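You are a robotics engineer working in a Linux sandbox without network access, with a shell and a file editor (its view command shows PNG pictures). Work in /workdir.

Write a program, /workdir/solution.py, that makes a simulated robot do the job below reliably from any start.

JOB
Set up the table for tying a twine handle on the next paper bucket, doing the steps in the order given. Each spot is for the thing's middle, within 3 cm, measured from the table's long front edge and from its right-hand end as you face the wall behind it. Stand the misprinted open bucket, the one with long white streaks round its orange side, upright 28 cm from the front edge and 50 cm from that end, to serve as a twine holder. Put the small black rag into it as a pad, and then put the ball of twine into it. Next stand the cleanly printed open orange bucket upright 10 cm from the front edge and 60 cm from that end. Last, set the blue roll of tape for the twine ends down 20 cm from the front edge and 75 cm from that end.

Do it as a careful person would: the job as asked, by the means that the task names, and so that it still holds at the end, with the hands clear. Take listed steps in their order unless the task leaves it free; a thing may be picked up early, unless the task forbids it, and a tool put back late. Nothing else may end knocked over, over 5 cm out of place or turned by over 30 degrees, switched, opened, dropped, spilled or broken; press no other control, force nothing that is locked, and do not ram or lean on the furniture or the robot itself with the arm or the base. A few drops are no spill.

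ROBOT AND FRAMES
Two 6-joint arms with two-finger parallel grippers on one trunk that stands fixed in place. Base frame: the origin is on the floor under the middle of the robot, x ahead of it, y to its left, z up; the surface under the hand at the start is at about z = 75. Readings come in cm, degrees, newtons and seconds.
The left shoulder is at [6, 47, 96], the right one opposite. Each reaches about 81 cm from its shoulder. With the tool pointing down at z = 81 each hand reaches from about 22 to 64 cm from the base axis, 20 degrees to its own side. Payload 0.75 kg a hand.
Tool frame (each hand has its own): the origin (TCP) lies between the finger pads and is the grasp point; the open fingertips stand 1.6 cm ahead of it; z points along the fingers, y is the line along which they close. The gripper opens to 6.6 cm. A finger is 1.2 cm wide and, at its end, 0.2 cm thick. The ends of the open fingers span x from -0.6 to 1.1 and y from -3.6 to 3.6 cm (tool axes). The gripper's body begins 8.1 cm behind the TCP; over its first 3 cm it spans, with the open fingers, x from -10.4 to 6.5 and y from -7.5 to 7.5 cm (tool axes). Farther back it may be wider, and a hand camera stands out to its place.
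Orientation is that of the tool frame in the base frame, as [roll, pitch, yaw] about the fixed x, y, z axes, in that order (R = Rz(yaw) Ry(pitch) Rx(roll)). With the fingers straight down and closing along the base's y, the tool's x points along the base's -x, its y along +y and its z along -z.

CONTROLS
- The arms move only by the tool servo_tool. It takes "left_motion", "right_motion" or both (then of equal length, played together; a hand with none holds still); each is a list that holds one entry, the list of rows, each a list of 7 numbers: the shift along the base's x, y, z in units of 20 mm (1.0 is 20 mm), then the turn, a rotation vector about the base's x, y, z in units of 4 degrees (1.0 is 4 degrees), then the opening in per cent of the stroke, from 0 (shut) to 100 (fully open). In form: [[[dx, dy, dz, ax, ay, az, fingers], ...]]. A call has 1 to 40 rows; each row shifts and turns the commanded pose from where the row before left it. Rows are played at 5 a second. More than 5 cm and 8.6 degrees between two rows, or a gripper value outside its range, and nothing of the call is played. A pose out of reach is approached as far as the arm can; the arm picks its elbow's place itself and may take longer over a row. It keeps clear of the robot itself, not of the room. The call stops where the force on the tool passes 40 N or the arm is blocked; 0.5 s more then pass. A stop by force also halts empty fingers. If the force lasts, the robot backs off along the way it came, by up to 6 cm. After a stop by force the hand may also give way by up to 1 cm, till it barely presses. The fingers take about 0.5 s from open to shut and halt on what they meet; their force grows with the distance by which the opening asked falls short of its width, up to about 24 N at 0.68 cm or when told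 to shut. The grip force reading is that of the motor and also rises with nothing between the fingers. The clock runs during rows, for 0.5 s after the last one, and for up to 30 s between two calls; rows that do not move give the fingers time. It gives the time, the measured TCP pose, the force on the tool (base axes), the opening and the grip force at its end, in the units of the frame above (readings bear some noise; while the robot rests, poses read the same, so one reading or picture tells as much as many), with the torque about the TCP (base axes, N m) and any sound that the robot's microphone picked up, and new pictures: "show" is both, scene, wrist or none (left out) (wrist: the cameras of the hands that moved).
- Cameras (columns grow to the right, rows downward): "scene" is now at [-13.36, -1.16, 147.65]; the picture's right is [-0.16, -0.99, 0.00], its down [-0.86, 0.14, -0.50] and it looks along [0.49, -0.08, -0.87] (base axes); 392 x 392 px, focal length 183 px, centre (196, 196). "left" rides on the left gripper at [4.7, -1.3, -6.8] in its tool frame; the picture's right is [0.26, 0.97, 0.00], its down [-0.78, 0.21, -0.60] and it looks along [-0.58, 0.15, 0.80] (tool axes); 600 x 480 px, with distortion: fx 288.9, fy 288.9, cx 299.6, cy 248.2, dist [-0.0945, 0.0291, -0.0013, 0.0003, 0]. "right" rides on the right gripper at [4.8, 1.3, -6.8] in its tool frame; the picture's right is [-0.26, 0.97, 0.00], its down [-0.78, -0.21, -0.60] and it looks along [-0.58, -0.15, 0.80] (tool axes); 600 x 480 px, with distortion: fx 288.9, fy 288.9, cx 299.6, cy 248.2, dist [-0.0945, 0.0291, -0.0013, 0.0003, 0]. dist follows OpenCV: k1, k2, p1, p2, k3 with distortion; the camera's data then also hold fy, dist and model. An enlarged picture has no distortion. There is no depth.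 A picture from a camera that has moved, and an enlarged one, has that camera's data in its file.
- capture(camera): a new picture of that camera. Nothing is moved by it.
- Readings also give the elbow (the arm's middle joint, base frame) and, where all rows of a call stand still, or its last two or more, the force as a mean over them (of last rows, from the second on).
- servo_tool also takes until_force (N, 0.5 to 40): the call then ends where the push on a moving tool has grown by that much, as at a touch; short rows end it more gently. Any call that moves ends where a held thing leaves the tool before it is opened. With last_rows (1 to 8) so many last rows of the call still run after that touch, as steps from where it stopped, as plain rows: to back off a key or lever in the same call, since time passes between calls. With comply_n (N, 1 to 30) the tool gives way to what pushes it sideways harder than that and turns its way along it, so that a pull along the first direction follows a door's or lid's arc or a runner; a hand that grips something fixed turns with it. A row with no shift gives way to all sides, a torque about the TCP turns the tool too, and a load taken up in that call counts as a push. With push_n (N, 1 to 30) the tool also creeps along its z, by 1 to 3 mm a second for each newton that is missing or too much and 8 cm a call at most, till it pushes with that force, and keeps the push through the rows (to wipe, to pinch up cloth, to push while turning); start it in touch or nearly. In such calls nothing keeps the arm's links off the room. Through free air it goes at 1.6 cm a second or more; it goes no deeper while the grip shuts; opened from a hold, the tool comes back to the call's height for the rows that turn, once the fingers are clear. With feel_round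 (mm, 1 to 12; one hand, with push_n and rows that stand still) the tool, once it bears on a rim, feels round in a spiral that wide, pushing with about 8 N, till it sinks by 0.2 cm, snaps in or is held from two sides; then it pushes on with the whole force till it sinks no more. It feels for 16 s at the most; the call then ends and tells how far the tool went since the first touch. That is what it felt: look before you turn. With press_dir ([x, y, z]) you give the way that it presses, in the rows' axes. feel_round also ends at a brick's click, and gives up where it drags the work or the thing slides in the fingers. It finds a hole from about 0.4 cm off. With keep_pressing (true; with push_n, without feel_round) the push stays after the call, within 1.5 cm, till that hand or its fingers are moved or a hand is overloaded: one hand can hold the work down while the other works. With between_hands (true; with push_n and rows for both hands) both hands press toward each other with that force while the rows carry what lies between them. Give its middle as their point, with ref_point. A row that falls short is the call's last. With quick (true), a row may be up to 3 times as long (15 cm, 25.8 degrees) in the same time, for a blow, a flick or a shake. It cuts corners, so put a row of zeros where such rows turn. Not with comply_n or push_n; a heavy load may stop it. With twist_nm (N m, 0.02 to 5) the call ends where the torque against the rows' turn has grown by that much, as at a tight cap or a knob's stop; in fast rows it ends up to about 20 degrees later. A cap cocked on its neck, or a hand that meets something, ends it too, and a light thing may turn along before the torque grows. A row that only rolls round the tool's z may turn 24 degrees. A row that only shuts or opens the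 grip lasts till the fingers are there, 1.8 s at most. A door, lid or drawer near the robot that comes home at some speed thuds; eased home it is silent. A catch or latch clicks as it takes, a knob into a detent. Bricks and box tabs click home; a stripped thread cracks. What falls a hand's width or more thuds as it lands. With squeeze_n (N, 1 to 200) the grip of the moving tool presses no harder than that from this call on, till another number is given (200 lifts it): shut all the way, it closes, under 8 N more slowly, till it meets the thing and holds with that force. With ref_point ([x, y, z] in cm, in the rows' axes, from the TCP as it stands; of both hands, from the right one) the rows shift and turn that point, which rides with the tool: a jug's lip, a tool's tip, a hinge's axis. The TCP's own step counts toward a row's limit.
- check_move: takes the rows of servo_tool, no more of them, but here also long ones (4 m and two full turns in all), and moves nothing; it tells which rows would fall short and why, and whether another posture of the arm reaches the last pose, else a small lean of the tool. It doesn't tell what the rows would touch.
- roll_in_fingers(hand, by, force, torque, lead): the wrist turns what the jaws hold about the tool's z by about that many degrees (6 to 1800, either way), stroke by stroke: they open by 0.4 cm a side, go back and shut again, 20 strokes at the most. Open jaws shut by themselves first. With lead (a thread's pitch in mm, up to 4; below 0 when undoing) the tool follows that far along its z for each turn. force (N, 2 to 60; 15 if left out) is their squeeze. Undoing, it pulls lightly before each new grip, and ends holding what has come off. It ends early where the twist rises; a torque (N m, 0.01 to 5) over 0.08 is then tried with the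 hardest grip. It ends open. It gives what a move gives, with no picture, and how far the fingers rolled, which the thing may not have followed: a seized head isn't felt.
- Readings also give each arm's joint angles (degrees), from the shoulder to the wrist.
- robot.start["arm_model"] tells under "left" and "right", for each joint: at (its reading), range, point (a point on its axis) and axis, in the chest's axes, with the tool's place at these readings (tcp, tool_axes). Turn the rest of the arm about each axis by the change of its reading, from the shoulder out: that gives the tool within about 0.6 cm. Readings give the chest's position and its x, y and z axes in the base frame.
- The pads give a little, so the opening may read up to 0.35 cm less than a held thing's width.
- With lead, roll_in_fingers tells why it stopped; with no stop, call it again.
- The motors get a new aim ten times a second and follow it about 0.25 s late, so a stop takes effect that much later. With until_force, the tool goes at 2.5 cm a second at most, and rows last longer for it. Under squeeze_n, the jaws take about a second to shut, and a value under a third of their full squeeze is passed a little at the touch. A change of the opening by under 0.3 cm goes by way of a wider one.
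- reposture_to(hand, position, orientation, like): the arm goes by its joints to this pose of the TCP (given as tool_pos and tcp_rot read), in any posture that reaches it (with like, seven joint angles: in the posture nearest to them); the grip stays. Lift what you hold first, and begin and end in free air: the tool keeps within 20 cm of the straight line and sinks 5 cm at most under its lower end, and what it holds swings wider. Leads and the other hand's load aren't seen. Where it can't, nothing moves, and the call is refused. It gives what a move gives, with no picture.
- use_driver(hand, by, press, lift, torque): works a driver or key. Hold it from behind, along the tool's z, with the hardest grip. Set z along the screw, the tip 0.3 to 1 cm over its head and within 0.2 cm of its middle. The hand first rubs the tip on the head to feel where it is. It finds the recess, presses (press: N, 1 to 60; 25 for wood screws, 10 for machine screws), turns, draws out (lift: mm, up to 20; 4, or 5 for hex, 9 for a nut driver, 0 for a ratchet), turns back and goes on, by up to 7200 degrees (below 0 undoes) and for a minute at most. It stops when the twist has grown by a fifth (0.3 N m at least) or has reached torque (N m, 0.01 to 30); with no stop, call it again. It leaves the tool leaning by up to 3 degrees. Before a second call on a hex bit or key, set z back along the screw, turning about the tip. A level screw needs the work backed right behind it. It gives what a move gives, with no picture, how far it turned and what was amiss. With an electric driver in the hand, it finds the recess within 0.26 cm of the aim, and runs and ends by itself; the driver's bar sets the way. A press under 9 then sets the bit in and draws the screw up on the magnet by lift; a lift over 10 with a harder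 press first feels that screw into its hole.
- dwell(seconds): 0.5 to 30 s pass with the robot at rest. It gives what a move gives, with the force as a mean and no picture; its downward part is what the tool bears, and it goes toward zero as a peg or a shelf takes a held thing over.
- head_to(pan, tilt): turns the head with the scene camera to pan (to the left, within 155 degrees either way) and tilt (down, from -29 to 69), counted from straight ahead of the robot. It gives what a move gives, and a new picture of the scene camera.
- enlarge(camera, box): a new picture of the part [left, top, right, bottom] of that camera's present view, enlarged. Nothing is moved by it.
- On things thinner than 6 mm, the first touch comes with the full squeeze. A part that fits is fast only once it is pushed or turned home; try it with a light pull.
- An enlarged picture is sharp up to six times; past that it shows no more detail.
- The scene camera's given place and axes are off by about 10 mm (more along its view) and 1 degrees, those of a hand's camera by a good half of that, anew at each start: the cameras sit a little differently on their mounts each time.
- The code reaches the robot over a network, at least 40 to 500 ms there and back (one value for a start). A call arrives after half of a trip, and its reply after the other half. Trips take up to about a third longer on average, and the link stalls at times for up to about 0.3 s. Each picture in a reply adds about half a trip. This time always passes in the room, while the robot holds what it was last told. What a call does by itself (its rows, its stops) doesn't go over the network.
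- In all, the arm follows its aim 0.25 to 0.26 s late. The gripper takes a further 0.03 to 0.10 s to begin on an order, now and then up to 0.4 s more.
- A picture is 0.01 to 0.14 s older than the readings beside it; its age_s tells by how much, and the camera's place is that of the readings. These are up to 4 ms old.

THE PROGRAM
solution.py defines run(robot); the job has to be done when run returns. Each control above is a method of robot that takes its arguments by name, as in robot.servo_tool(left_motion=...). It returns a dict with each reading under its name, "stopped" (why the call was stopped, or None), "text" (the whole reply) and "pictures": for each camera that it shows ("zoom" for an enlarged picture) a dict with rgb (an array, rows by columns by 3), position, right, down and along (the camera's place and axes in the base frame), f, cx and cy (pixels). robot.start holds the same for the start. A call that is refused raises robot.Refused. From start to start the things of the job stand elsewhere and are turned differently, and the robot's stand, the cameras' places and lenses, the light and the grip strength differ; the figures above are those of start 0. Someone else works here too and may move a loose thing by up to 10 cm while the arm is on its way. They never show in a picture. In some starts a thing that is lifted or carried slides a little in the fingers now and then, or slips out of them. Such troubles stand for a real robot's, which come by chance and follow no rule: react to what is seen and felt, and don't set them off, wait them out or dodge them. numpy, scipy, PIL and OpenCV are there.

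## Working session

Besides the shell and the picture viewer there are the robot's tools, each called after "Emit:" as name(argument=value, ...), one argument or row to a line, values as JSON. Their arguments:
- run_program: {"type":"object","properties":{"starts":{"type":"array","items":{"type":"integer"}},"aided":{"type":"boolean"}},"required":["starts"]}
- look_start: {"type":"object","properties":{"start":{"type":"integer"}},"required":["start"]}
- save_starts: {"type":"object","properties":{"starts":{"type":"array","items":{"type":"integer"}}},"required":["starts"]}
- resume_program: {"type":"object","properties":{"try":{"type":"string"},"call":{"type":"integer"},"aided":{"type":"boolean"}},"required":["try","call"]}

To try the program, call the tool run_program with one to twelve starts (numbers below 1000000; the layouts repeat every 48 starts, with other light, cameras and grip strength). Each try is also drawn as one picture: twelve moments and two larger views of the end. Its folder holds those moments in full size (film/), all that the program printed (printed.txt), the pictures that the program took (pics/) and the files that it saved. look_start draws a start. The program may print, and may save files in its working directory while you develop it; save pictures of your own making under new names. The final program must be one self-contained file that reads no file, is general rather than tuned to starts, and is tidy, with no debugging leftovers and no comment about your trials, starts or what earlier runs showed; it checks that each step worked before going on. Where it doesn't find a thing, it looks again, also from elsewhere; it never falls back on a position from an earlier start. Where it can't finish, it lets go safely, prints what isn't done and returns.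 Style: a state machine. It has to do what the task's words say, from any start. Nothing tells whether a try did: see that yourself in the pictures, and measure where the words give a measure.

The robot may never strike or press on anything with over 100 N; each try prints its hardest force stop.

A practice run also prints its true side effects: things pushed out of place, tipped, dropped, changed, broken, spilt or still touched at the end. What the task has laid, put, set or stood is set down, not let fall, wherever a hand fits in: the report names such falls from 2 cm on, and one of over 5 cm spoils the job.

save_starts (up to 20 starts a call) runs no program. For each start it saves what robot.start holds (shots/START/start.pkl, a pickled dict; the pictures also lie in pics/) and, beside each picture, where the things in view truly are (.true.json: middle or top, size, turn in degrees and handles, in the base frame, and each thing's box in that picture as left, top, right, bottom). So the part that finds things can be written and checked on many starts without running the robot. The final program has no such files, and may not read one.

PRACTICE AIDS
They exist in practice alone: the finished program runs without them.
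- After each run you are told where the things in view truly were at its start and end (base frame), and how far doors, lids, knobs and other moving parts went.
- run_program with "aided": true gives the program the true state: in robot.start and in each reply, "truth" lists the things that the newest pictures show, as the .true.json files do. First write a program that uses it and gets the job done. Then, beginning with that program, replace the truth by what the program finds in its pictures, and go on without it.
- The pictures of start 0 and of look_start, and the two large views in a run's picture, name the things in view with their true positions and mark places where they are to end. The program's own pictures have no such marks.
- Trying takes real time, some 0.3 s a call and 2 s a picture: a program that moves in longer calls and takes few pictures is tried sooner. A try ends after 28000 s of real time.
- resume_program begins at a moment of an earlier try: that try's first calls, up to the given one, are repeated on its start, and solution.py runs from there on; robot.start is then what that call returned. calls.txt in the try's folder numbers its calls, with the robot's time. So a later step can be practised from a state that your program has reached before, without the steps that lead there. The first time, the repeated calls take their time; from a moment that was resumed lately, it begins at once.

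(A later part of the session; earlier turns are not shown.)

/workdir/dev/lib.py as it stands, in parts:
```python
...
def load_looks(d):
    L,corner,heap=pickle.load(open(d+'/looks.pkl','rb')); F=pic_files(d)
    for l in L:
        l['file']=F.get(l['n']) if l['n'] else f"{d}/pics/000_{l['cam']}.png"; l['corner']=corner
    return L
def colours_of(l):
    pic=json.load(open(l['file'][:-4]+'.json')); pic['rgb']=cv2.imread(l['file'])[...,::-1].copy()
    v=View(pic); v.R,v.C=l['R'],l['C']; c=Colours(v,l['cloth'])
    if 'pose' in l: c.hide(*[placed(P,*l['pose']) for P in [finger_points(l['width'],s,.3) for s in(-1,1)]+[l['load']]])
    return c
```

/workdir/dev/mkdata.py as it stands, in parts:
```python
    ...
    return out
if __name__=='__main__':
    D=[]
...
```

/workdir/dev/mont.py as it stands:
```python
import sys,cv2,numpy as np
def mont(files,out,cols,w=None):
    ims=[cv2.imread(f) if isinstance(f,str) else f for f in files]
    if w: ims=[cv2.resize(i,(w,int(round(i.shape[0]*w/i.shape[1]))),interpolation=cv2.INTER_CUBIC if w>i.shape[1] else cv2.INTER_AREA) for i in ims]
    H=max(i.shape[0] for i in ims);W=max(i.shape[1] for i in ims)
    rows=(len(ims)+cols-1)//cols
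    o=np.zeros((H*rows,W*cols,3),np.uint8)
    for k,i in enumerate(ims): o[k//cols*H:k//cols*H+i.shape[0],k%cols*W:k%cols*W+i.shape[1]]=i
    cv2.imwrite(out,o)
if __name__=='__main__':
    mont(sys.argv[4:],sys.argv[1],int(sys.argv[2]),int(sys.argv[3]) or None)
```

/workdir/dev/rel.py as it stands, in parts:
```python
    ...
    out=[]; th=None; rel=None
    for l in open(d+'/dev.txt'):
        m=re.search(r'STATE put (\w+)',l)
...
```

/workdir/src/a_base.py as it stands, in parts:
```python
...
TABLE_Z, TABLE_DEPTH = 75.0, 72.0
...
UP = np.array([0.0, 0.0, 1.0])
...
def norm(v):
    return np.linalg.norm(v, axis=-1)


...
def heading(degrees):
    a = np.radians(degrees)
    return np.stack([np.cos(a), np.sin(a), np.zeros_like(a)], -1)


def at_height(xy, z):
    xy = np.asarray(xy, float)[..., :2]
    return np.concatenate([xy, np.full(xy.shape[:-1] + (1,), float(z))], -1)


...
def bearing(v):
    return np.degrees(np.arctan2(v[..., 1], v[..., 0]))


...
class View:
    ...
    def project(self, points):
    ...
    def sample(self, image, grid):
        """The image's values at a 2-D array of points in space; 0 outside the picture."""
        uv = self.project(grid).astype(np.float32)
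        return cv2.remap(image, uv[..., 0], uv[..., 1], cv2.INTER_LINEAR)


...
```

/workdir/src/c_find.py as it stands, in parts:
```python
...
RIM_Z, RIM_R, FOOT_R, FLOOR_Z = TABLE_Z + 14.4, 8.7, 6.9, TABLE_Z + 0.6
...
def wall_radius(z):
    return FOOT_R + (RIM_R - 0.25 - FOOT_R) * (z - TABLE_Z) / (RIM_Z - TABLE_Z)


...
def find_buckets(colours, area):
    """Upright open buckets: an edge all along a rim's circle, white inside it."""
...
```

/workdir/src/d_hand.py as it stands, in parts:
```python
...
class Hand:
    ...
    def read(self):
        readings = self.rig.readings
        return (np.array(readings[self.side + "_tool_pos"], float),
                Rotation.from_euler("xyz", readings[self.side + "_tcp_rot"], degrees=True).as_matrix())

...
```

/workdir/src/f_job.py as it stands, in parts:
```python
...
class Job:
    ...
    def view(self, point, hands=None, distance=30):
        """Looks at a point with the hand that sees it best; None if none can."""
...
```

```bash
cd /workdir; cat src/e_plan.py
```

```text
# ---------------------------------------------------------------- things and how to take them

def grip_axes(z, y):
    z = unit(z)
    y = unit(y - z * (y * z).sum(-1, keepdims=True))
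    return np.stack([np.cross(y, z), y, z], -1)


def leanings(side, place, amounts):
    """Tool axes at every yaw, leaning by each amount about towards the shoulder."""
    yaw, amount, swing = options(np.arange(0, 360, 15), amounts, (-40, 0, 40))
    lean = np.radians(amount)[:, None] * heading(bearing(place[:2] - SHOULDER[side][:2]) + swing - 90)
    return tool_axes(lean, yaw), amount


def wall_grips(middle, radius, slope, leans):
    """Grips all round a ring's wall, with one finger inside it and one outside."""
    around, flip, lean = options(np.arange(0, 360, 15), (-1, 1), leans)
    out = heading(around)
    R = grip_axes(-UP - out * np.tan(np.radians(slope)), out * flip[:, None]) @ turn(np.outer(np.radians(lean), (0, 1, 0)))
    return middle + radius * out, R, (lean / 20) ** 2


class Thing:
    """Something that the job moves, to a spot on the table or (with no spot) into the holder.

    Each kind tells its radius and top, the opening that takes it, the widths that mean it is held,
    and the distances from its grip at which the hand looks at it.
    """
    level = False                            # carried low and without tilting
    slack = 0.0                              # how far over its rest it is let go, to come out of the fingertips
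    distances = (15, 6)

    def __init__(self, name, spot=None):
        self.name, self.spot = name, spot
        self.place, self.done, self.tries, self.failed_grips = None, False, 0, []

    def posts(self):
        """Upright cylinders (x, y, radius, top) that enclose it."""
        return [(*self.place, self.radius, self.top)]

    def take_nearest(self, places):
        if places:
            self.place = min(places, key=lambda place: 0 if self.place is None else norm(place - self.place))
        return bool(places)


class Bucket(Thing):
    radius, top, opening, widths, level = RIM_R, RIM_Z, 70, (-1, 0.8), True
    distances = (13, 6)

    def outline(self):
        rings = [ring(wall_radius(z) + 0.25, z, 24) for z in np.linspace(TABLE_Z, RIM_Z, 4)]
        return at_height(self.place, 0) + np.concatenate(rings)

    def grips(self, side):
        return wall_grips(at_height(self.place, RIM_Z - 2), RIM_R - 0.4, 5.7, (-30, -20, -10, 0, 10, 20, 30))

    def find(self, colours, area, table):
        others = [thing.place for thing in table.buckets() if thing is not self]
        return self.take_nearest([place for place in find_buckets(colours, area)
                                  if all(norm(place - other) > RIM_R + 2 for other in others)])


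class Tape(Thing):
    radius, top, opening, widths, level = TAPE_R, TAPE_Z, 70, (1.1, 2.8), True

    def outline(self):
        return at_height(self.place, 0) + np.r_[ring(TAPE_R, TABLE_Z, 16), ring(TAPE_R, TAPE_Z, 16)]

    def grips(self, side):
        return wall_grips(at_height(self.place, TABLE_Z + 2), (TAPE_R + CORE_R) / 2, 3, np.arange(-45, 46, 15))

    def find(self, colours, area, table):
        return self.take_nearest(find_tapes(table.unhidden(colours), area))


class Ball(Thing):
    radius, top, opening, widths = BALL_R, TABLE_Z + 2 * BALL_R, 100, (4.55, 6.4)
    release, rest = 100, FLOOR_Z + 2.3       # in the holder: opening that frees it, height of its underside
    slack = 0.6

    def outline(self):
        rings = [ring(BALL_R * np.cos(a), BALL_R * np.sin(a), 10) for a in np.radians((-85, -45, 0, 45, 85))]
        return at_height(self.place, TABLE_Z + BALL_R) + np.concatenate(rings)

    def grips(self, side):
        """It is wider than the gripper opens, so the fingertips take it above its middle."""
        R, lean = leanings(side, self.place, np.arange(0, 46, 7.5))
        return at_height(self.place, TABLE_Z + BALL_R) - R @ (0.28, 0, 3.4), R, (lean / 25) ** 2

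    def find(self, colours, area, table):
        return self.take_nearest(find_balls(table.unhidden(colours), area))

    def lies_in(self, colours, bucket):
        share = floor_share(colours, colours.twine, bucket.place, self.rest + BALL_R)
        return None if share is None else share > 0.12


class Rag(Thing):
    radius, top, opening, widths = 5.5, TABLE_Z + 2.8, 100, (0.3, 4.5)
    release, rest = 55, FLOOR_Z + 0.3
    axis = np.array([0.0, 1.0, 0.0])

    def posts(self):
        return [(*(self.place + along * self.axis[:2]), 3.2, self.top) for along in (-2.5, 0, 2.5)]

    def outline(self):
        axes = np.stack([self.axis, np.cross(UP, self.axis), UP], -1)
        return placed(box(np.linspace(-5, 5, 5), (-2.5, 0, 2.5), (-1.3, 1.3)), at_height(self.place, RAG_Z), axes)

    def grips(self, side):
        """Across the roll near one end, leaning along it, so that it reaches down into the holder later."""
        end, flip, along, across, skew = (a[:, None] for a in options(
            (-1, 1), (-1, 1), (20, 33, 45), np.arange(-35, 36, 5), (-20, -10, 0, 10, 20)))
        axis = end * self.axis
        beside = np.cross(axis, UP)
        R = grip_axes(axis * np.tan(np.radians(along)) + beside * np.tan(np.radians(across)) - UP,
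                      flip * (beside + axis * np.tan(np.radians(skew))))
        p = at_height(self.place, RAG_Z + 0.5) - 3 * axis - beside * np.tan(np.radians(across))
        rise = np.degrees(np.arcsin(R[:, 2, 1]))
        return p, R, (rise / 11) ** 2 + ((along[:, 0] - 33) / 15) ** 2 + (skew[:, 0] / 15) ** 2

    def find(self, colours, area, table):
        for middle, axis, (length, width), whole in find_rags(table.unhidden(colours), area, table.top()):
            if whole and length < 15 and width < 10:
                self.place, self.axis = middle, axis if axis @ self.axis > 0 else -axis
                return True
            if self.place is None or norm(middle - self.place) < 3.5:
                self.place = middle if self.place is None else self.place
                return True
        return False

    def lies_in(self, colours, bucket):
        share = floor_share(colours, ramp(colours.light, -1.0, -1.3), bucket.place, FLOOR_Z + 1.3)
        return None if share is None else share > 0.15


class Table:
    """What is known of the table and of what is on it."""

    def __init__(self, things):
        self.things, self.corner, self.stacks, self.heap = things, None, [], np.zeros((0, 2))

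    def top(self):
        return self.corner + 1, self.corner + (70, 200)

    def work_area(self):
        return self.corner + (3, 5), self.corner + (58, 95)

    def goal(self, thing):
        return None if thing.spot is None else self.corner + thing.spot

    def buckets(self):
        return [thing for thing in self.things if isinstance(thing, Bucket) and thing.place is not None]

    def unhidden(self, colours):
        return colours.behind([bucket.outline() for bucket in self.buckets()])

    def gap(self, points, without=()):
        """Least distance from each set of points to the robot's stand, the wall and what is on the table."""
        x, y, z = points[..., :1], points[..., 1:2], points[..., 2:]

        def apart(out, up):
            return (np.hypot(out.clip(0), up.clip(0)) + np.maximum(out, up).clip(max=0)).min((-1, -2), initial=50)

        def distance(posts):
            posts = np.reshape(posts, (-1, 4))
            return apart(np.hypot(x - posts[:, 0], y - posts[:, 1]) - posts[:, 2], z - posts[:, 3])

        solid = [post for thing in self.things if thing.place is not None and thing not in without for post in thing.posts()]
        solid += [(*place, RIM_R + 2.5, TABLE_Z + 29) for place in self.stacks]
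        solid += [(*shoulder[:2], 8, shoulder[2] + 3) for shoulder in SHOULDER.values()]
        soft = [(*place, 1.0, TABLE_Z + 2) for place in self.heap]
        gaps = [distance(solid), distance(soft).clip(0) + 0.8, apart(x - STAND_X, z - STAND_Z)]
        if self.corner is not None:
            gaps.append(self.corner[0] + TABLE_DEPTH - x.max((-1, -2)))
        return np.min(gaps, 0)


# ---------------------------------------------------------------- planning

HANDOVER_COST = 7.0                          # of setting a thing down once more, for the other hand


class Hold:
    """A thing in the fingers: the pose in which it was taken, and its shape in the tool frame."""

    def __init__(self, thing, p, R):
        self.thing, self.p, self.R = thing, p, R
        self.arm = p - at_height(thing.place, 0)
        self.points = (thing.outline() - p) @ R

    def standing_at(self, places, turns):
        """Poses that put the thing at those places (z: its height over the table), turned by those degrees."""
        spin = turn(np.outer(np.radians(turns), UP))
        return places + spin @ self.arm, spin @ self.R


def crowding(gap):
    return np.where(gap > 0.1, 8 * ramp(gap, 3.5, 0) ** 3, np.inf)


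def poor_sight(hand, table, p, R):
    """Cost of pointing the hand's camera towards the window on the left, or past the cloth."""
    camera = placed(hand.mount[1][None], p, R)
    rays = placed(unit(box((-0.8, -0.45, 0.45, 0.8), (-0.7, -0.3), 1)) @ hand.mount[0], np.zeros(3), R)
    hits = camera + rays * (camera[..., 2:] - TABLE_Z) / np.maximum(-rays[..., 2:], 0.1)
    front = STAND_X if table.corner is None else table.corner[0]
    return ramp((R @ hand.mount[0][2])[..., 1], 0, 0.6) + 2 * ramp(hits[..., 0], front + 8, front).mean(-1) ** 2


def alike(R, other):
    return (R * other).sum((1, 2)) > 1 + 2 * np.cos(np.radians(25))


def cheapest(cost, count):
    order = np.argsort(cost)[:count]
    return order[np.isfinite(cost[order])]


def approach_cost(hand, table, thing, p, R):
    """Cost of the room that the open hand has at those grips of a thing, and on its way there."""
    fingers, body = hand.fingers(p, R, thing.opening), hand.body(p, R)
    gaps = [body[..., 2].min(-1) - TABLE_Z, table.gap(body) + 1]
    for back in (0, 5, 10):
        gaps.append(table.gap(np.concatenate([fingers, body], -2) - back * R[:, None, :, 2], [thing]))
    return crowding(np.min(gaps, 0))


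def grips_of(hand, thing):
    """A thing's grips, raised where a fingertip would meet the table, and their costs."""
    p, R, cost = thing.grips(hand.side)
    lowest = hand.fingers(p, R, thing.opening)[..., 2].min(-1)
    return p + np.outer((TABLE_Z + 0.25 - lowest).clip(0), UP), R, cost


def plan_standing(hand, table, hold, place):
    """Best way to stand a held thing on the table: (cost, p, R)."""
    p, R = hold.standing_at(at_height(place, hold.thing.slack), np.arange(0, 360, 10))
    turned = abs(posture(hand.side, p, R)[1] - posture(hand.side, hold.p, hold.R)[1])
    cost = hand.strain(p + 3 * UP * hold.thing.level, R) + approach_cost(hand, table, hold.thing, p, R) + turned / 90
    return cost.min(), p[cost.argmin()], R[cost.argmin()]


def plan_inserting(hand, table, hold, holder):
    """Best way to lay a held thing into the holder, as low as the hand fits in: (cost, p, R)."""
    def lowest(points, margin):
        radii = np.array([FOOT_R - 0.1, RIM_R - 0.45, RIM_R - 0.4, RIM_R + 2 * margin, RIM_R + 2 * margin + 0.3]) - margin
        floor = np.interp(norm(points[..., :2] - holder.place), radii, (TABLE_Z, RIM_Z, RIM_Z + 1, RIM_Z + 1, TABLE_Z + 2))
        return (floor - points[..., 2]).max(-1)

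    thing = hold.thing
    axes, _ = leanings(hand.side, holder.place, np.arange(0, 51, 5))
    offsets = np.r_[ring(0, 0, 1), ring(1.2, 0, 6), ring(2.4, 0, 8)]
    R, offset = np.repeat(axes, len(offsets), 0), np.tile(offsets, (len(axes), 1))
    middle = R @ hold.points.mean(0)
    height = middle[:, 2] - (R[:, 2] @ hold.points.T).min(-1)
    p = at_height(holder.place, thing.rest) + offset + np.outer(height, UP) - middle
    cost = hand.strain(p + 2 * UP, R) + 0.7 * norm(offset) + 0.5 * poor_sight(hand, table, p, R) + 4 * ramp(height, 4.6, 5.6)
    use = cheapest(cost, 3000)
    p, R, cost = p[use], R[use], cost[use]
    shape = np.concatenate([hand.fingers(p, R, thing.release), placed(hand.housing, p, R)], -2)
    fall = np.maximum(lowest(shape, 0.6), lowest(placed(hold.points, p, R), 0.6)).clip(0)
    p, cost = p + np.outer(fall.clip(thing.slack), UP), np.where(fall < 3.5, cost + 1.5 * fall + fall ** 2, np.inf)
    use = cheapest(cost, 60)
    if not len(use):
        return np.inf, None, None
    p, R = p[use], R[use]
    cost = cost[use] + crowding(table.gap(hand.body(p, R), [thing, holder]))
    return cost.min(), p[cost.argmin()], R[cost.argmin()]


def plan_putting(hand, table, hold, place):
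    if place is None:
        return plan_inserting(hand, table, hold, table.things[0])
    return plan_standing(hand, table, hold, place)


def plan_move(hand, table, thing, place):
    """Best of a thing's grips for taking it to a place (None: into the holder): (cost, its number)."""
    p, R, cost = grips_of(hand, thing)
    cost = cost + hand.strain(p + 3 * UP * thing.level, R) + poor_sight(hand, table, p - 6 * R[..., 2], R)
    for side, failed in thing.failed_grips:
        cost += 2 * (side == hand.side) * alike(R, failed)
    use = cheapest(cost, 200)
    if not len(use):
        return np.inf, None
    cost = cost[use] + approach_cost(hand, table, thing, p[use], R[use])
    best = np.inf, None
    for _ in range(8):
        i = cost.argmin()
        if cost[i] >= best[0]:
            break
        total = cost[i] + plan_putting(hand, table, Hold(thing, p[use[i]], R[use[i]]), place)[0]
        best = min(best, (total, use[i]), key=lambda plan: plan[0])
        cost[alike(R[use], R[use[i]])] = np.inf
    return best


def free_places(table, thing, cost_of, count):
    """Places with room for a thing and the hand round it, the cheapest first."""
    places = table_grid(*zip(table.corner + (thing.radius + 3, 20), table.corner + (45, 90)), 2).reshape(-1, 3)
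    room = table.gap(places[:, None], [thing]) - thing.radius
    cost = np.where(room > 2, cost_of(places[:, :2]) + 10 * ramp(room, 7, 2), np.inf)
    return places[cheapest(cost, count), :2]


def plan_step(hands, table, thing):
    """Hand, grip and place for a thing's next move: to its goal, or to where the other hand takes it over."""
    goal = table.goal(thing)
    plans = [(*plan_move(hand, table, thing, goal), hand, goal) for hand in hands]
    if min(plan[0] for plan in plans) > HANDOVER_COST:
        def farther_shoulder(places):
            return np.max([norm(places - shoulder[:2]) for shoulder in SHOULDER.values()], 0)

        for place in free_places(table, thing, farther_shoulder, 3):
            moved = copy.copy(thing)
            moved.place = place
            later = copy.copy(table)
            later.things = [moved if other is thing else other for other in table.things]
            for first, second in (hands, hands[::-1]):
                cost, grip = plan_move(first, table, thing, place)
                if np.isfinite(cost) and norm(place - thing.place) > 5:
                    plans.append((cost + HANDOVER_COST + plan_move(second, later, moved, goal)[0], grip, first, place))
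    cost, grip, hand, place = min(plans, key=lambda plan: plan[0])
    if not np.isfinite(cost):
        raise Setback(f"no hand can move the {thing.name} from where it is")
    return hand, grip, place


def plan_view(hand, table, point, distance=30):
    """A pose from which the hand's camera looks steeply down at a point, clear of the fingers: (cost, p, R)."""
    R, _ = leanings(hand.side, point, np.arange(-20, 51, 10))
    ray = unit((0, -0.36, 1)) @ hand.mount[0]
    p = point - R @ (hand.mount[1] + distance * ray)
    turned = abs(posture(hand.side, p, R)[1] - posture(hand.side, *hand.pose())[1])
    cost = hand.strain(p, R) + 40 * (1 + (R @ ray)[:, 2]) + poor_sight(hand, table, p, R) + turned / 120
    shape = np.concatenate([hand.fingers(p, R, 100), hand.body(p, R), placed(hand.load, p, R)], -2)
    cost += crowding(table.gap(shape) - 2)
    return cost.min(), p[cost.argmin()], R[cost.argmin()]


def shortfall(p, gap, wanted):
    """How far a path falls short of the wanted room, beyond what its two ends do."""
    from_ends = np.minimum(gap[0] + 0.3 * norm(p - p[0]), gap[-1] + 0.3 * norm(p - p[-1]))
    return (np.minimum(wanted, from_ends) - gap).clip(0).max()


def plan_travel(hand, table, p, R, without=()):
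    """The lowest way to a pose that clears everything: the rise that begins it, and the rest."""
    start, ways = hand.pose(), []
    for height in (0, 94, 98, 103, 108, 113):
        over = [(at_height(q, max(q[2], height)), axes) for q, axes in (start, (p, R))]
        legs = [hand.eased(*hand.between(*keys)) for keys in ((start, over[0]), (*over, (p, R)))]
        path = [np.concatenate(part) for part in zip(*legs)]
        shape = np.concatenate([hand.fingers(*path, 100), hand.body(*path), placed(hand.load, *path)], -2)
        gap = np.minimum(table.gap(shape, without), shape[..., 2].min(-1) - TABLE_Z)
        ways.append((10 * shortfall(path[0], gap, 3.0) + 0.05 * len(gap), legs))
    return min(ways, key=lambda way: way[0])[1]


def plan_level_carry(hand, table, hold, p, R):
    """The lowest way to carry a thing level to over where the pose stands it, round or over what is between."""
    start = hand.pose()
    ends = [at_height(q + axes @ hold.R.T @ -hold.arm, 0) for q, axes in (start, (p, R))]
    yaws = [posture(hand.side, *pose)[1] for pose in ((hold.p, hold.R), start, (p, R))]
    share = np.linspace(0, 1, int(max(norm(ends[1] - ends[0]) / 1.2, abs(yaws[2] - yaws[1]) / 4)) + 3)[:, None]
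    aside, ways = np.cross(UP, unit(ends[1] - ends[0])), []
    for lift, bow in zip(*options((2.5, 5, 10, 18), (0, -3, 3, -7, 7, -12, 12))):
        places = ends[0] + share * (ends[1] - ends[0]) + bow * np.sin(np.pi * share) * aside + lift * UP
        path = hold.standing_at(places, yaws[1] - yaws[0] + share[:, 0] * (yaws[2] - yaws[1]))
        shape = np.concatenate([hand.fingers(*path, 0), hand.body(*path), placed(hold.points, *path)], -2)
        short = shortfall(path[0], table.gap(shape, [hold.thing]), 1.8)
        off_table = (table.corner[0] + FOOT_R - places[1:-1, 0]).clip(0).max()
        ways.append((10 * short + off_table + 0.4 * lift + 0.1 * abs(bow) + min(hand.strain(*path).max(), 6), path))
    return min(ways, key=lambda way: way[0])[1]
```

```bash
cd /workdir; cat src/f_job.py
```

```text
# ---------------------------------------------------------------- the job

GOOD, STILL_GOOD = 1.2, 2.2                  # distance from its spot: of a thing just put down, and later on
MOST_TRIES = 10


def corners(area, z):
    return box(*zip(*area), z)


class Job:
    """A state machine: each state is a method that returns the next one, or None at the end."""

    def __init__(self, robot):
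        self.rig = Rig(robot)
        self.head, self.hands = Head(self.rig), [Hand(self.rig, "right"), Hand(self.rig, "left")]
        self.holder = Bucket("misprinted bucket", (28, 50))
        self.clean = Bucket("clean bucket", (10, 60))
        self.table = Table([self.holder, Rag("rag"), Ball("ball of twine"), self.clean, Tape("tape", (20, 75))])
        self.thing = self.hand = self.hold = self.grip = self.target = None
        self.setbacks = 0

    def run(self):
        state = self.survey
        while state:
            try:
                state = state()
            except Setback as setback:
                print(f"Setback: {setback}.")
                self.setbacks += 1
                state = self.recover if state != self.give_up else None
        for thing in self.table.things:
            if not thing.done:
                print(f"Not done: the {thing.name} is not in its place.")

    # Moves and looks that several states share.

    def travel(self, hand, p, R):
        carried = [self.thing] if self.hold and hand is self.hand else []
        rise, rest = plan_travel(hand, self.table, p, R, carried)
        speed = 1.6 if carried else 3.2
        if len(rise[0]) > 1:
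            hand.follow(rise, speed)
            hand.settle(rise[0][-1], 1.5)
        hand.follow(rest, speed)

    def park(self, *hands):
        for hand in hands:
            if norm(hand.pose()[0] - PARK[hand.side]) > 3:
                self.travel(hand, PARK[hand.side], DOWN)

    def use(self, hand):
        self.park(*[other for other in self.hands if other is not hand])
        self.hand = hand

    def view(self, point, hands=None, distance=30):
        """Looks at a point with the hand that sees it best; None if none can."""
        plans = [(*plan_view(hand, self.table, point, distance), hand) for hand in hands or self.hands]
        cost, p, R, hand = min(plans, key=lambda plan: plan[0])
        if not np.isfinite(cost):
            return None
        self.use(hand)
        self.travel(hand, p, R)
        return hand.look()

    def look_past(self, hand, place):
        """What the scene camera sees round a place, past that hand's arm."""
        return self.head.look(corners((place - 18, place + 18), (TABLE_Z, RIM_Z))).hide(*hand.silhouettes())

    def views_of_table(self):
        """Hand pictures of the work area, from one place after another."""
        for spot in ((30, 65), (30, 40), (12, 60), (30, 85), (42, 25), (48, 55), (12, 30), (12, 85)):
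            colours = self.view(at_height(self.table.corner + spot, TABLE_Z), distance=38)
            if colours:
                yield colours

    def find_near(self, thing, colours, reach=13):
        return bool(colours) and thing.find(colours, (thing.place - reach, thing.place + reach), self.table)

    def offset(self, thing):
        return norm(thing.place - self.table.goal(thing))

    def withdraw(self):
        """Opens the hand and backs it out of whatever is round its fingers."""
        thing, hand = self.thing, self.hand
        inside = thing.spot is None and norm(hand.pose()[0][:2] - self.holder.place) < RIM_R
        hand.grip(thing.release if inside else thing.opening)
        self.hold, hand.load = None, np.zeros((0, 3))
        if isinstance(thing, Ball) and hand.pose()[0][2] < thing.top + 7:
            self.shed()
        p, R = hand.pose()
        away, height = (UP, RIM_Z + 7) if inside else (unit(UP - R[:, 2]), thing.top + 11)
        if p[2] < height - 2:
            clear = p + away * (height - p[2]) / away[2]
            hand.follow(hand.eased(*hand.between((p, R), (clear, R))), 1.5)
            hand.settle(clear, 1.5)

    def shed(self):
        """Lifts the open fingers just off the ball, and works them if it is wedged between their tips."""
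        hand = self.hand
        hand.settle(hand.pose()[0] + 1.8 * UP, 0.5)
        for _ in range(3):
            if hand.grip(60) < self.thing.widths[0]:
                return
            hand.grip(100)

    # The states.

    def survey(self):
        """Finds the true poses of the cameras and the corner of the table that the spots are measured from."""
        buckets = []
        for hand in self.hands:
            colours = None if hand.cloths else hand.look(self.rig.robot.start["pictures"][hand.side], buckets)
            for point in ((48, 0.5 * PARK[hand.side][1]), (42, 0), (55, 0.7 * PARK[hand.side][1])):
                colours = colours or self.view(at_height(point, TABLE_Z), [hand], distance=42)
            if not colours:
                raise Setback(f"the {hand.side} camera does not make out the tablecloth")
            buckets += find_buckets(colours, ((20, -35), (65, 40)))
            if hand.side == "right":
                self.table.corner = find_corner(colours)
        for point, yaw in (((33, -24, 108), -70), ((30, -15, 110), -30), ((38, -30, 108), -100)):
            if self.table.corner is None:
                self.travel(self.hands[0], np.array(point, float), tool_axes(np.zeros(3), np.array(yaw)))
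                self.table.corner = find_corner(self.hands[0].look())
        if self.table.corner is None:
            raise Setback("the corner of the table does not show")
        self.park(*self.hands)
        area = corners(self.table.work_area(), TABLE_Z)
        if not any(self.head.aim(pan, tilt, area, buckets) for pan, tilt in ((5, 50), (-5, 56), (12, 44))):
            raise Setback("the scene camera does not make out the tablecloth")
        beside = self.table.corner + (5, 90), self.table.corner + (32, 122)
        self.table.stacks = find_stack(self.head.look(corners(beside, (TABLE_Z, TABLE_Z + 30))), beside)[:1]
        return self.identify

    def identify(self):
        """Finds the two open buckets and tells them apart by the streaks."""
        area = self.table.work_area()
        self.park(*self.hands)
        overview = self.head.look(corners(area, TABLE_Z))
        places, views = find_buckets(overview, area), self.views_of_table()
        while len(places) < 2:
            colours = next(views, None)
            if colours is None:
                raise Setback("two open buckets do not show")
            places += [new for new in find_buckets(colours, area) if all(norm(new - old) > RIM_R for old in places)]
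        pair = self.holder, self.clean
        self.holder.place, self.clean.place = places[:2]
        self.park(*self.hands)
        scores = [[self.streaks(bucket, self.head.look(bucket.outline()))] for bucket in pair]
        for turned in (0, 50, -50):
            known = [[score for score in found if score is not None] for found in scores]
            if all(known) and abs(np.mean(known[0]) - np.mean(known[1])) > 0.2:
                break
            for bucket, found in zip(pair, scores):
                found.append(self.streaks(bucket, self.view(at_height(bucket.place, TABLE_Z) + 17 * heading(turned))))
        known = [[score for score in found if score is not None] for found in scores]
        if not all(known):
            raise Setback("the sides of the buckets do not show")
        if np.mean(known[0]) < np.mean(known[1]):
            self.holder.place, self.clean.place = self.clean.place, self.holder.place
        for thing in self.table.things[1:]:
            thing.find(overview, area, self.table)
        heap = find_heap(self.table.unhidden(overview), area)
        self.table.heap = heap[self.table.gap(at_height(heap, TABLE_Z)[:, None]) > 3]
        self.thing = self.holder
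        return self.reach

    def streaks(self, bucket, colours):
        if colours is None:
            return None
        away = norm(bucket.place - colours.view.C[:2])
        nearer = [other.outline() for other in self.table.buckets() if norm(other.place - colours.view.C[:2]) < away]
        return streakiness(colours.behind(nearer), bucket.place)

    def choose(self):
        """Looks over the table with the hands clear, and takes up the first step that does not hold."""
        self.grip = None
        self.park(*self.hands)
        area = self.table.work_area()
        overview = self.head.look(corners(area, TABLE_Z))
        for thing in sorted(self.table.things, key=lambda thing: not isinstance(thing, Bucket)):
            if thing.spot is None and thing.done:
                continue
            seen = thing.find(overview, area, self.table)
            if thing.done and seen and self.offset(thing) > STILL_GOOD:
                print(f"The {thing.name} is no longer on its spot.")
                thing.done = False
        self.thing = next((thing for thing in self.table.things if not thing.done), None)
        if self.thing is None:
            print("The table is set up.")
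            return None
        return self.search if self.thing.place is None else self.reach

    def search(self):
        """Looks for a lost thing: in the holder if it belongs there, then all over the table."""
        thing = self.thing
        if thing.spot is None and thing.tries and self.in_holder(thing):
            return self.choose
        for colours in self.views_of_table():
            if thing.find(colours, self.table.work_area(), self.table):
                return self.reach
        print(f"The {thing.name} is nowhere to be seen.")
        thing.tries += MOST_TRIES // 2
        return self.choose if thing.tries < MOST_TRIES else self.give_up

    def reach(self):
        """Brings a hand close over the thing, looking from two distances whether it is still there."""
        thing = self.thing
        thing.tries += 1
        if thing.tries > MOST_TRIES:
            return self.give_up
        hand, number, self.target = plan_step(self.hands, self.table, thing)
        self.use(hand)
        hand.opening = thing.opening
        for distance in thing.distances:
            p, R = self.grip = [part[number] for part in grips_of(hand, thing)[:2]]
            planned = thing.place
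            if distance == thing.distances[0]:
                self.travel(hand, p - distance * R[:, 2], R)
            else:
                hand.follow(hand.eased(*hand.between(hand.pose(), (p - distance * R[:, 2], R))), 1.5)
            if not self.find_near(thing, hand.look()):
                return self.check
            if thing.spot is not None and self.offset(thing) < GOOD:
                return self.check
            if norm(thing.place - planned) > 1.5:
                print(f"The {thing.name} is {norm(thing.place - planned):.0f} cm from where it was seen.")
                return self.reach
        self.grip = [part[number] for part in grips_of(hand, thing)[:2]]
        return self.take

    def take(self):
        """Closes the fingers on the thing and lifts it off the table."""
        thing, hand, (p, R) = self.thing, self.hand, self.grip
        if not hand.lower(p - 0.6 * R[:, 2], R) or hand.settle(p, 0.25) > 0.9:
            raise Setback(f"the hand did not get down to the {thing.name}")
        if isinstance(thing, Bucket) and rim_share(hand.look(), at_height(thing.place, RIM_Z - 0.15)) < 0.3:
            raise Setback(f"the wall of the {thing.name} is not between the fingers")
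        if not thing.widths[0] < hand.grip(0) < thing.widths[1]:
            raise Setback(f"the fingers missed the {thing.name}")
        self.hold = Hold(thing, at_height(p, hand.pose()[0][2]), R)
        hand.load = np.zeros((0, 3)) if thing.level else self.hold.points
        self.lift(2.5)
        return self.carry

    def lift(self, height):
        p, R = self.hand.pose()
        self.hand.follow(self.hand.between((p, R), (at_height(p, self.hold.p[2] + height + 1), R)), 1.0)
        self.hand.settle(at_height(p, self.hold.p[2] + height), 1.0)
        self.confirm_hold()

    def still_holds(self):
        thing, hand = self.thing, self.hand
        if not thing.widths[0] < hand.width() < thing.widths[1]:
            return False
        if isinstance(thing, Bucket):
            colours = hand.look()
            rim = placed(self.hold.points[-24:], *hand.pose()).mean(0)
            return max(rim_share(colours, rim - slid * UP) for slid in (0.3, 1.3)) > 0.3
        return True

    def confirm_hold(self):
        if not self.still_holds():
            raise Setback(f"the {self.thing.name} is not in the fingers")

    def carry(self):
        """Takes the thing to over its place."""
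        thing, hand = self.thing, self.hand
        cost, p, R = plan_putting(hand, self.table, self.hold, self.target)
        if not np.isfinite(cost):
            raise Setback(f"there is no way to put the {thing.name} down there")
        if thing.level:
            path = plan_level_carry(hand, self.table, self.hold, p, R)
            if path[0][0, 2] > hand.pose()[0][2] + 2:
                self.lift(path[0][0, 2] - self.hold.p[2])
            hand.follow(path, 1.5)
        elif self.target is not None:
            self.travel(hand, p + 4 * UP, R)
            hand.look()
        else:
            over = RIM_Z + 3.5 - placed(hand.load, p, R)[:, 2].min()
            self.travel(hand, p + over * UP, R)
            planned = self.holder.place
            if not (self.find_near(self.holder, hand.look()) or self.find_near(self.holder, self.look_past(hand, planned))):
                self.park(hand)
                if not self.find_near(self.holder, self.look_past(hand, planned)):
                    raise Setback("the holder does not show")
            if self.offset(self.holder) > STILL_GOOD:
                self.holder.done = False
                raise Setback("the holder is no longer on its spot")
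            p = p + at_height(self.holder.place - planned, 0)
            if norm(p + over * UP - hand.pose()[0]) > 2:
                self.travel(hand, p + over * UP, R)
        self.confirm_hold()
        self.grip = p, R
        return self.put

    def put(self):
        """Sets the thing down and takes the hand away."""
        thing, hand, (p, R) = self.thing, self.hand, self.grip
        if hand.lower(p, R) and self.target is not None:
            hand.settle(at_height(hand.pose()[0], p[2]), 0.35)
        if hand.pose()[0][2] > p[2] + 2.5:
            raise Setback(f"something is in the way of the {thing.name}")
        if not thing.level:
            hand.unload()
        thing.place = self.target
        self.withdraw()
        return self.check

    def in_holder(self, thing):
        for distance in (28, 34, 24):
            colours = self.view(at_height(self.holder.place, FLOOR_Z + 2), distance=distance)
            inside = thing.lies_in(colours, self.holder) if self.find_near(self.holder, colours) else None
            if inside:
                thing.place, thing.done = None, True
                print(f"The {thing.name} is in the holder.")
            if inside is not None:
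                return inside
        return False

    def check(self):
        """Finds out where the thing is now, and whether that is its place."""
        thing = self.thing
        if thing.place is None:
            if thing.spot is None:
                self.in_holder(thing)
        elif not (self.find_near(thing, self.hand.look())
                  or self.find_near(thing, self.view(at_height(thing.place, thing.top - 2)))):
            thing.place = None
        elif thing.spot is not None and self.offset(thing) < (GOOD if thing.tries < 4 else STILL_GOOD):
            thing.done = True
            print(f"The {thing.name} stands {self.offset(thing):.1f} cm from its spot.")
        return self.choose

    def recover(self):
        """After a setback: sets down what is still held, frees the hand and starts the step anew."""
        if self.setbacks > 2 * MOST_TRIES:
            return self.give_up
        if self.thing is None:
            return self.survey if self.head.correction is None else self.identify
        if self.hold and self.still_holds():
            self.thing.tries += 1
            if self.thing.tries > MOST_TRIES:
                return self.give_up
            here = placed(self.hold.points, *self.hand.pose()).mean(0)[:2]
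            if self.thing.tries % 2 == 0 or not self.holder.done and self.thing.spot is None:
                self.target = free_places(self.table, self.thing, lambda places: norm(places - here), 1)[0]
            return self.carry
        if self.grip:
            self.thing.failed_grips.append((self.hand.side, self.hold.R if self.hold else self.grip[1]))
        if self.hold:
            self.thing.place = placed(self.hold.points, *self.hand.pose()).mean(0)[:2]
        self.withdraw()
        return self.check

    def give_up(self):
        """Sets down what is held where the hand is, and takes the hands away."""
        if self.hold:
            p, R = self.hand.pose()
            self.hand.lower(at_height(p, self.hold.p[2]), R)
            self.withdraw()
        self.park(*self.hands)


def run(robot):
    Job(robot).run()
```

```bash
cd /workdir; ls runs | tail -30; cat dev/lib.py dev/show.py dev/hid.py; ls runs/018_start5/pics | head -30; cat runs/018_start5/calls.txt | head -24 | cut -c1-200
```

```text
006_start0
006_start1
007_start0
008_start0
009_start0
010_start12
010_start16
010_start2
010_start23
010_start3
010_start4
011_start0
012_start0
013_start0
014_start0
014_start5
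015_start0
016_start0
016_start12
016_start2
016_start3
017_start0
018_start1
018_start12
018_start2
018_start4
018_start5
018_start6
019_start1
019_start3
import sys,pickle,time,glob,json
sys.path.insert(0,'/workdir/dev')
for f in sorted(glob.glob('/workdir/src/*.py')): exec(compile(open(f).read(),f,'exec'))
from mont import mont
from common import truth0
np.set_printoptions(precision=2,suppress=True,linewidth=170)
class FakeRobot:
    class Refused(Exception): pass
    def __init__(s,i): s.start=pickle.load(open(f'/workdir/shots/{i}/start.pkl','rb'))
def fake_job(i):
    j=Job(FakeRobot(i)); T=truth0(i); t=j.table
    c=T['work table']['centre']; t.corner=np.array([c[0]-36.3,c[1]-119.6])
    for h in j.hands: h.look(j.rig.robot.start['pictures'][h.side])
    for th,n in zip(t.things,('misprinted bucket','rag','ball of twine','blank bucket','masking tape')): th.place=np.array(T[n]['centre'][:2])
    t.things[1].axis=np.array([-.25,.968,0]); t.stacks=[t.corner+[16.9,106.1]]
    g=table_grid((8,35),(4,40),3).reshape(-1,3)[:,:2]; t.heap=t.corner+g[(((g-[21,21])/[13,17])**2).sum(1)<1]
    return j
import os
def run_dir(k):
    return k if os.path.isdir(k) else sorted(glob.glob(f'/workdir/runs/{k}*'))[-1]
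def pic_files(d):
    calls=[l.split() for l in open(d+'/calls.txt')]
    ns=[int(c[0]) for c in calls if len(c)>3 and c[3] in('capture','enlarge')]
    fs=sorted([f for f in glob.glob(d+'/pics/*.png') if '/000_' not in f and 'scene' not in f],key=lambda f:int(os.path.basename(f).split('_')[0]))
    return dict(zip(ns,fs))
def load_looks(d):
    L,corner,heap=pickle.load(open(d+'/looks.pkl','rb')); F=pic_files(d)
    for l in L:
        l['file']=F.get(l['n']) if l['n'] else f"{d}/pics/000_{l['cam']}.png"; l['corner']=corner
    return L
def colours_of(l):
    pic=json.load(open(l['file'][:-4]+'.json')); pic['rgb']=cv2.imread(l['file'])[...,::-1].copy()
    v=View(pic); v.R,v.C=l['R'],l['C']; c=Colours(v,l['cloth'])
    if 'pose' in l: c.hide(*[placed(P,*l['pose']) for P in [finger_points(l['width'],s,.3) for s in(-1,1)]+[l['load']]])
    return c
exec(open('/workdir/dev/lib.py').read())
d=run_dir(sys.argv[1]); F=pic_files(d); ims=[]
for n in sys.argv[4:]:
    im=cv2.imread(F[int(n)]); cv2.putText(im,n,(5,25),0,.9,(0,255,0),2); ims.append(im)
mont(ims,'/workdir/dev/m1.png',int(sys.argv[2]),int(sys.argv[3]))
exec(open('/workdir/dev/lib.py').read())
ims=[]
for a in sys.argv[3:]:
    r,ns=a.split(':'); d=run_dir(r); L={l['n']:l for l in load_looks(d)}
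    for n in ns.split(','):
        l=L[int(n)]; c=colours_of(l); im=c.view.rgb[...,::-1].copy()
        cs,_=cv2.findContours((c.clear<.5).astype(np.uint8),cv2.RETR_LIST,cv2.CHAIN_APPROX_SIMPLE); cv2.drawContours(im,cs,-1,(0,255,255),1)
        cv2.putText(im,r[-7:]+' '+n,(5,25),0,.7,(0,255,0),2); ims.append(im)
mont(ims,'/workdir/dev/m1.png',int(sys.argv[1]),int(sys.argv[2]))
000_left.json
000_left.png
000_right.json
000_right.png
000_scene.json
000_scene.png
004_scene.json
004_scene.png
005_zoom.json
005_zoom.png
006_zoom.json
006_zoom.png
007_zoom.json
007_zoom.png
008_zoom.json
008_zoom.png
009_zoom.json
009_zoom.png
012_left.json
012_left.png
014_left.json
014_left.png
017_left.json
017_left.png
020_left.json
020_left.png
024_right.json
024_right.png
028_left.json
028_left.png
1 6.6 s servo_tool
2 8.5 s servo_tool
3 9.9 s head_to
4 10.3 s enlarge
5 11.1 s enlarge
6 11.6 s enlarge
7 12.3 s enlarge
8 12.7 s enlarge
9 16.5 s servo_tool
10 16.9 s capture
11 19.9 s servo_tool
12 20.2 s capture
13 22.4 s servo_tool
14 22.7 s capture
15 27.8 s servo_tool
16 28.1 s capture
17 31.4 s servo_tool
18 34.9 s servo_tool
19 35.2 s capture
20 39.2 s servo_tool
21 42.6 s servo_tool
22 43.0 s capture
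23 52.7 s servo_tool
24 53.0 s capture
```

```bash
cd /workdir; cat > dev/s1.py <<'E'
exec(open('/workdir/dev/lib.py').read())
ims=[]
for d in sorted(glob.glob('runs/016_*')+glob.glob('runs/018_*')):
    L=[l for l in load_looks(d) if l['cam']=='zoom']
    sc=[l.split()[-1][:4] for l in open(d+'/dev.txt') if 'streakiness' in l]
    for l,s in zip(L[2:4],sc):
        im=cv2.imread(l['file']); cv2.putText(im,d[5:]+' '+s,(5,25),0,.9,(0,255,0),2); ims.append(im)
print(ims[0].shape)
mont(ims,'dev/m1.png',5,380)
E
python3 dev/s1.py
```

```text
(392, 392, 3)
```

View /workdir/dev/m1.png

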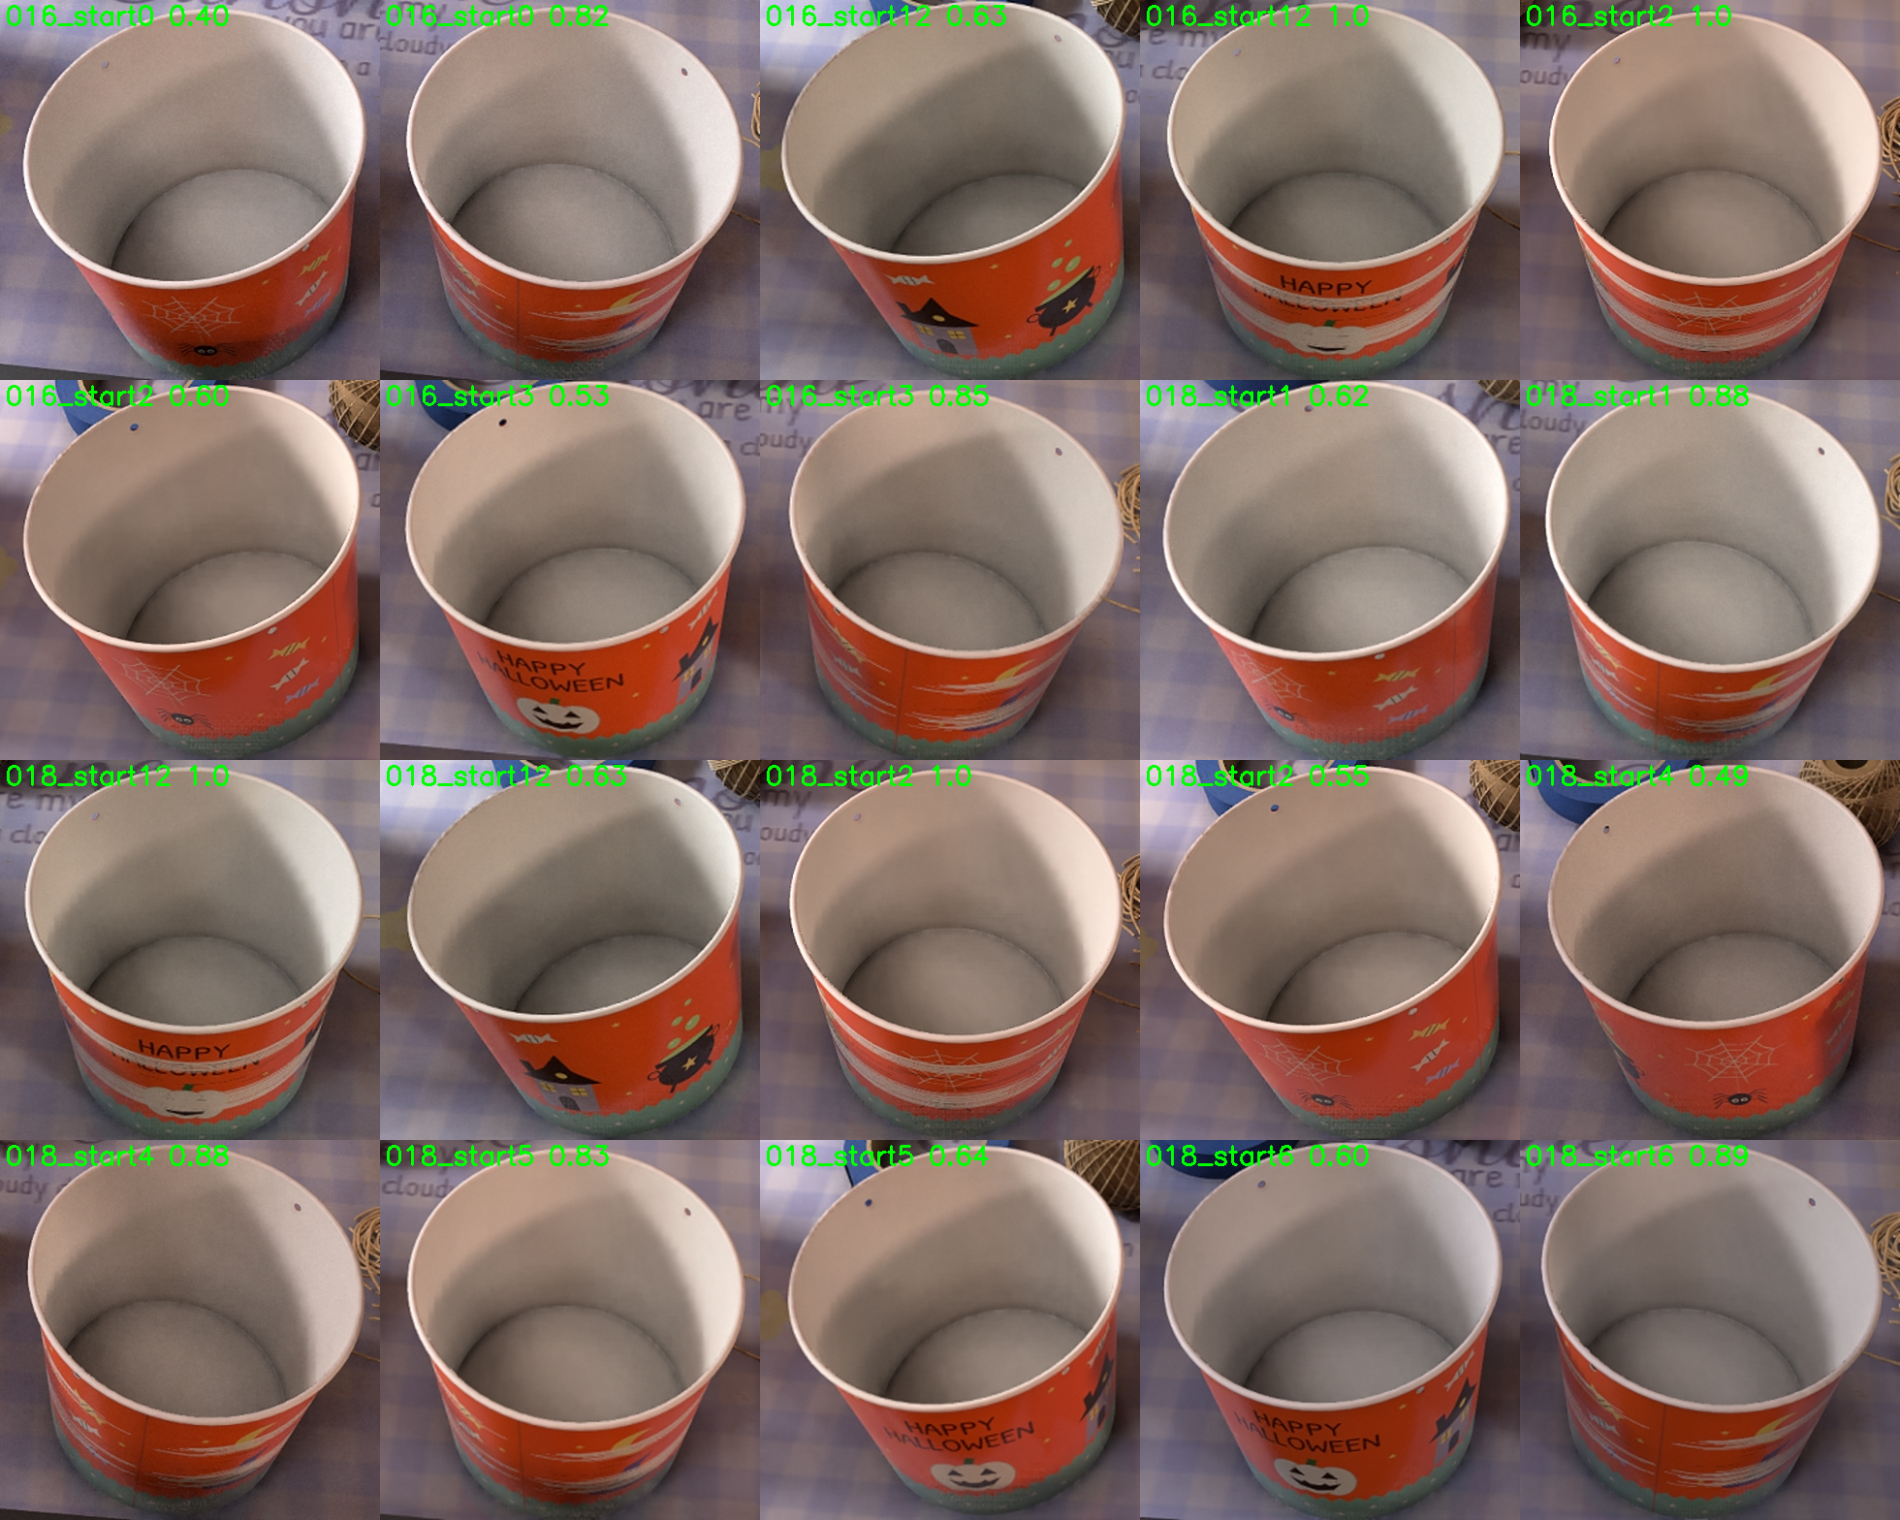

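```bash
cd /workdir; cat > dev/s2.py <<'E'
exec(open('/workdir/dev/lib.py').read())
def samples(pats):
    out=[]
    for d in sorted(sum([glob.glob(f'runs/{p}_*') for p in pats],[])):
        if not os.path.exists(d+'/looks.pkl'): continue
        L=[l for l in load_looks(d) if l['cam']=='zoom']
        for l in L[2:4]:
            c=colours_of(l); P=find_buckets(c,(l['corner']+(3,5),l['corner']+(58,95)))
            P=min(P,key=lambda p:norm(c.view.project(at_height(p,RIM_Z))-196))
            T=L[1]['truth']; mis=norm(P-T['misprinted bucket']['centre'][:2])<norm(P-T['blank bucket']['centre'][:2])
            out.append((d[5:],mis,c,P))
    return out
if __name__=='__main__':
    ims=[]
    for n,mis,c,place in samples(['016','018']):
        angles = bearing(c.view.C[:2] - place) + np.arange(-70, 71,.5)
        z = np.arange(RIM_Z, TABLE_Z, -0.07)[:, None, None]
        wall = at_height(place, 0) + heading(angles) * wall_radius(z) + z * UP
        im=c.view.sample(c.view.rgb,wall)[...,::-1].copy(); pale=c.view.sample(c.pale,wall)
        g=np.clip((pale+1.3)*170,0,255).astype(np.uint8)
        im=np.hstack([im,cv2.cvtColor(g,cv2.COLOR_GRAY2BGR)])
        cv2.putText(im,n+(' M' if mis else ''),(5,15),0,.5,(0,255,0),1); ims.append(im)
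    mont(ims,'dev/m1.png',4,480)
E
python3 dev/s2.py
```

```text
(no output)
```

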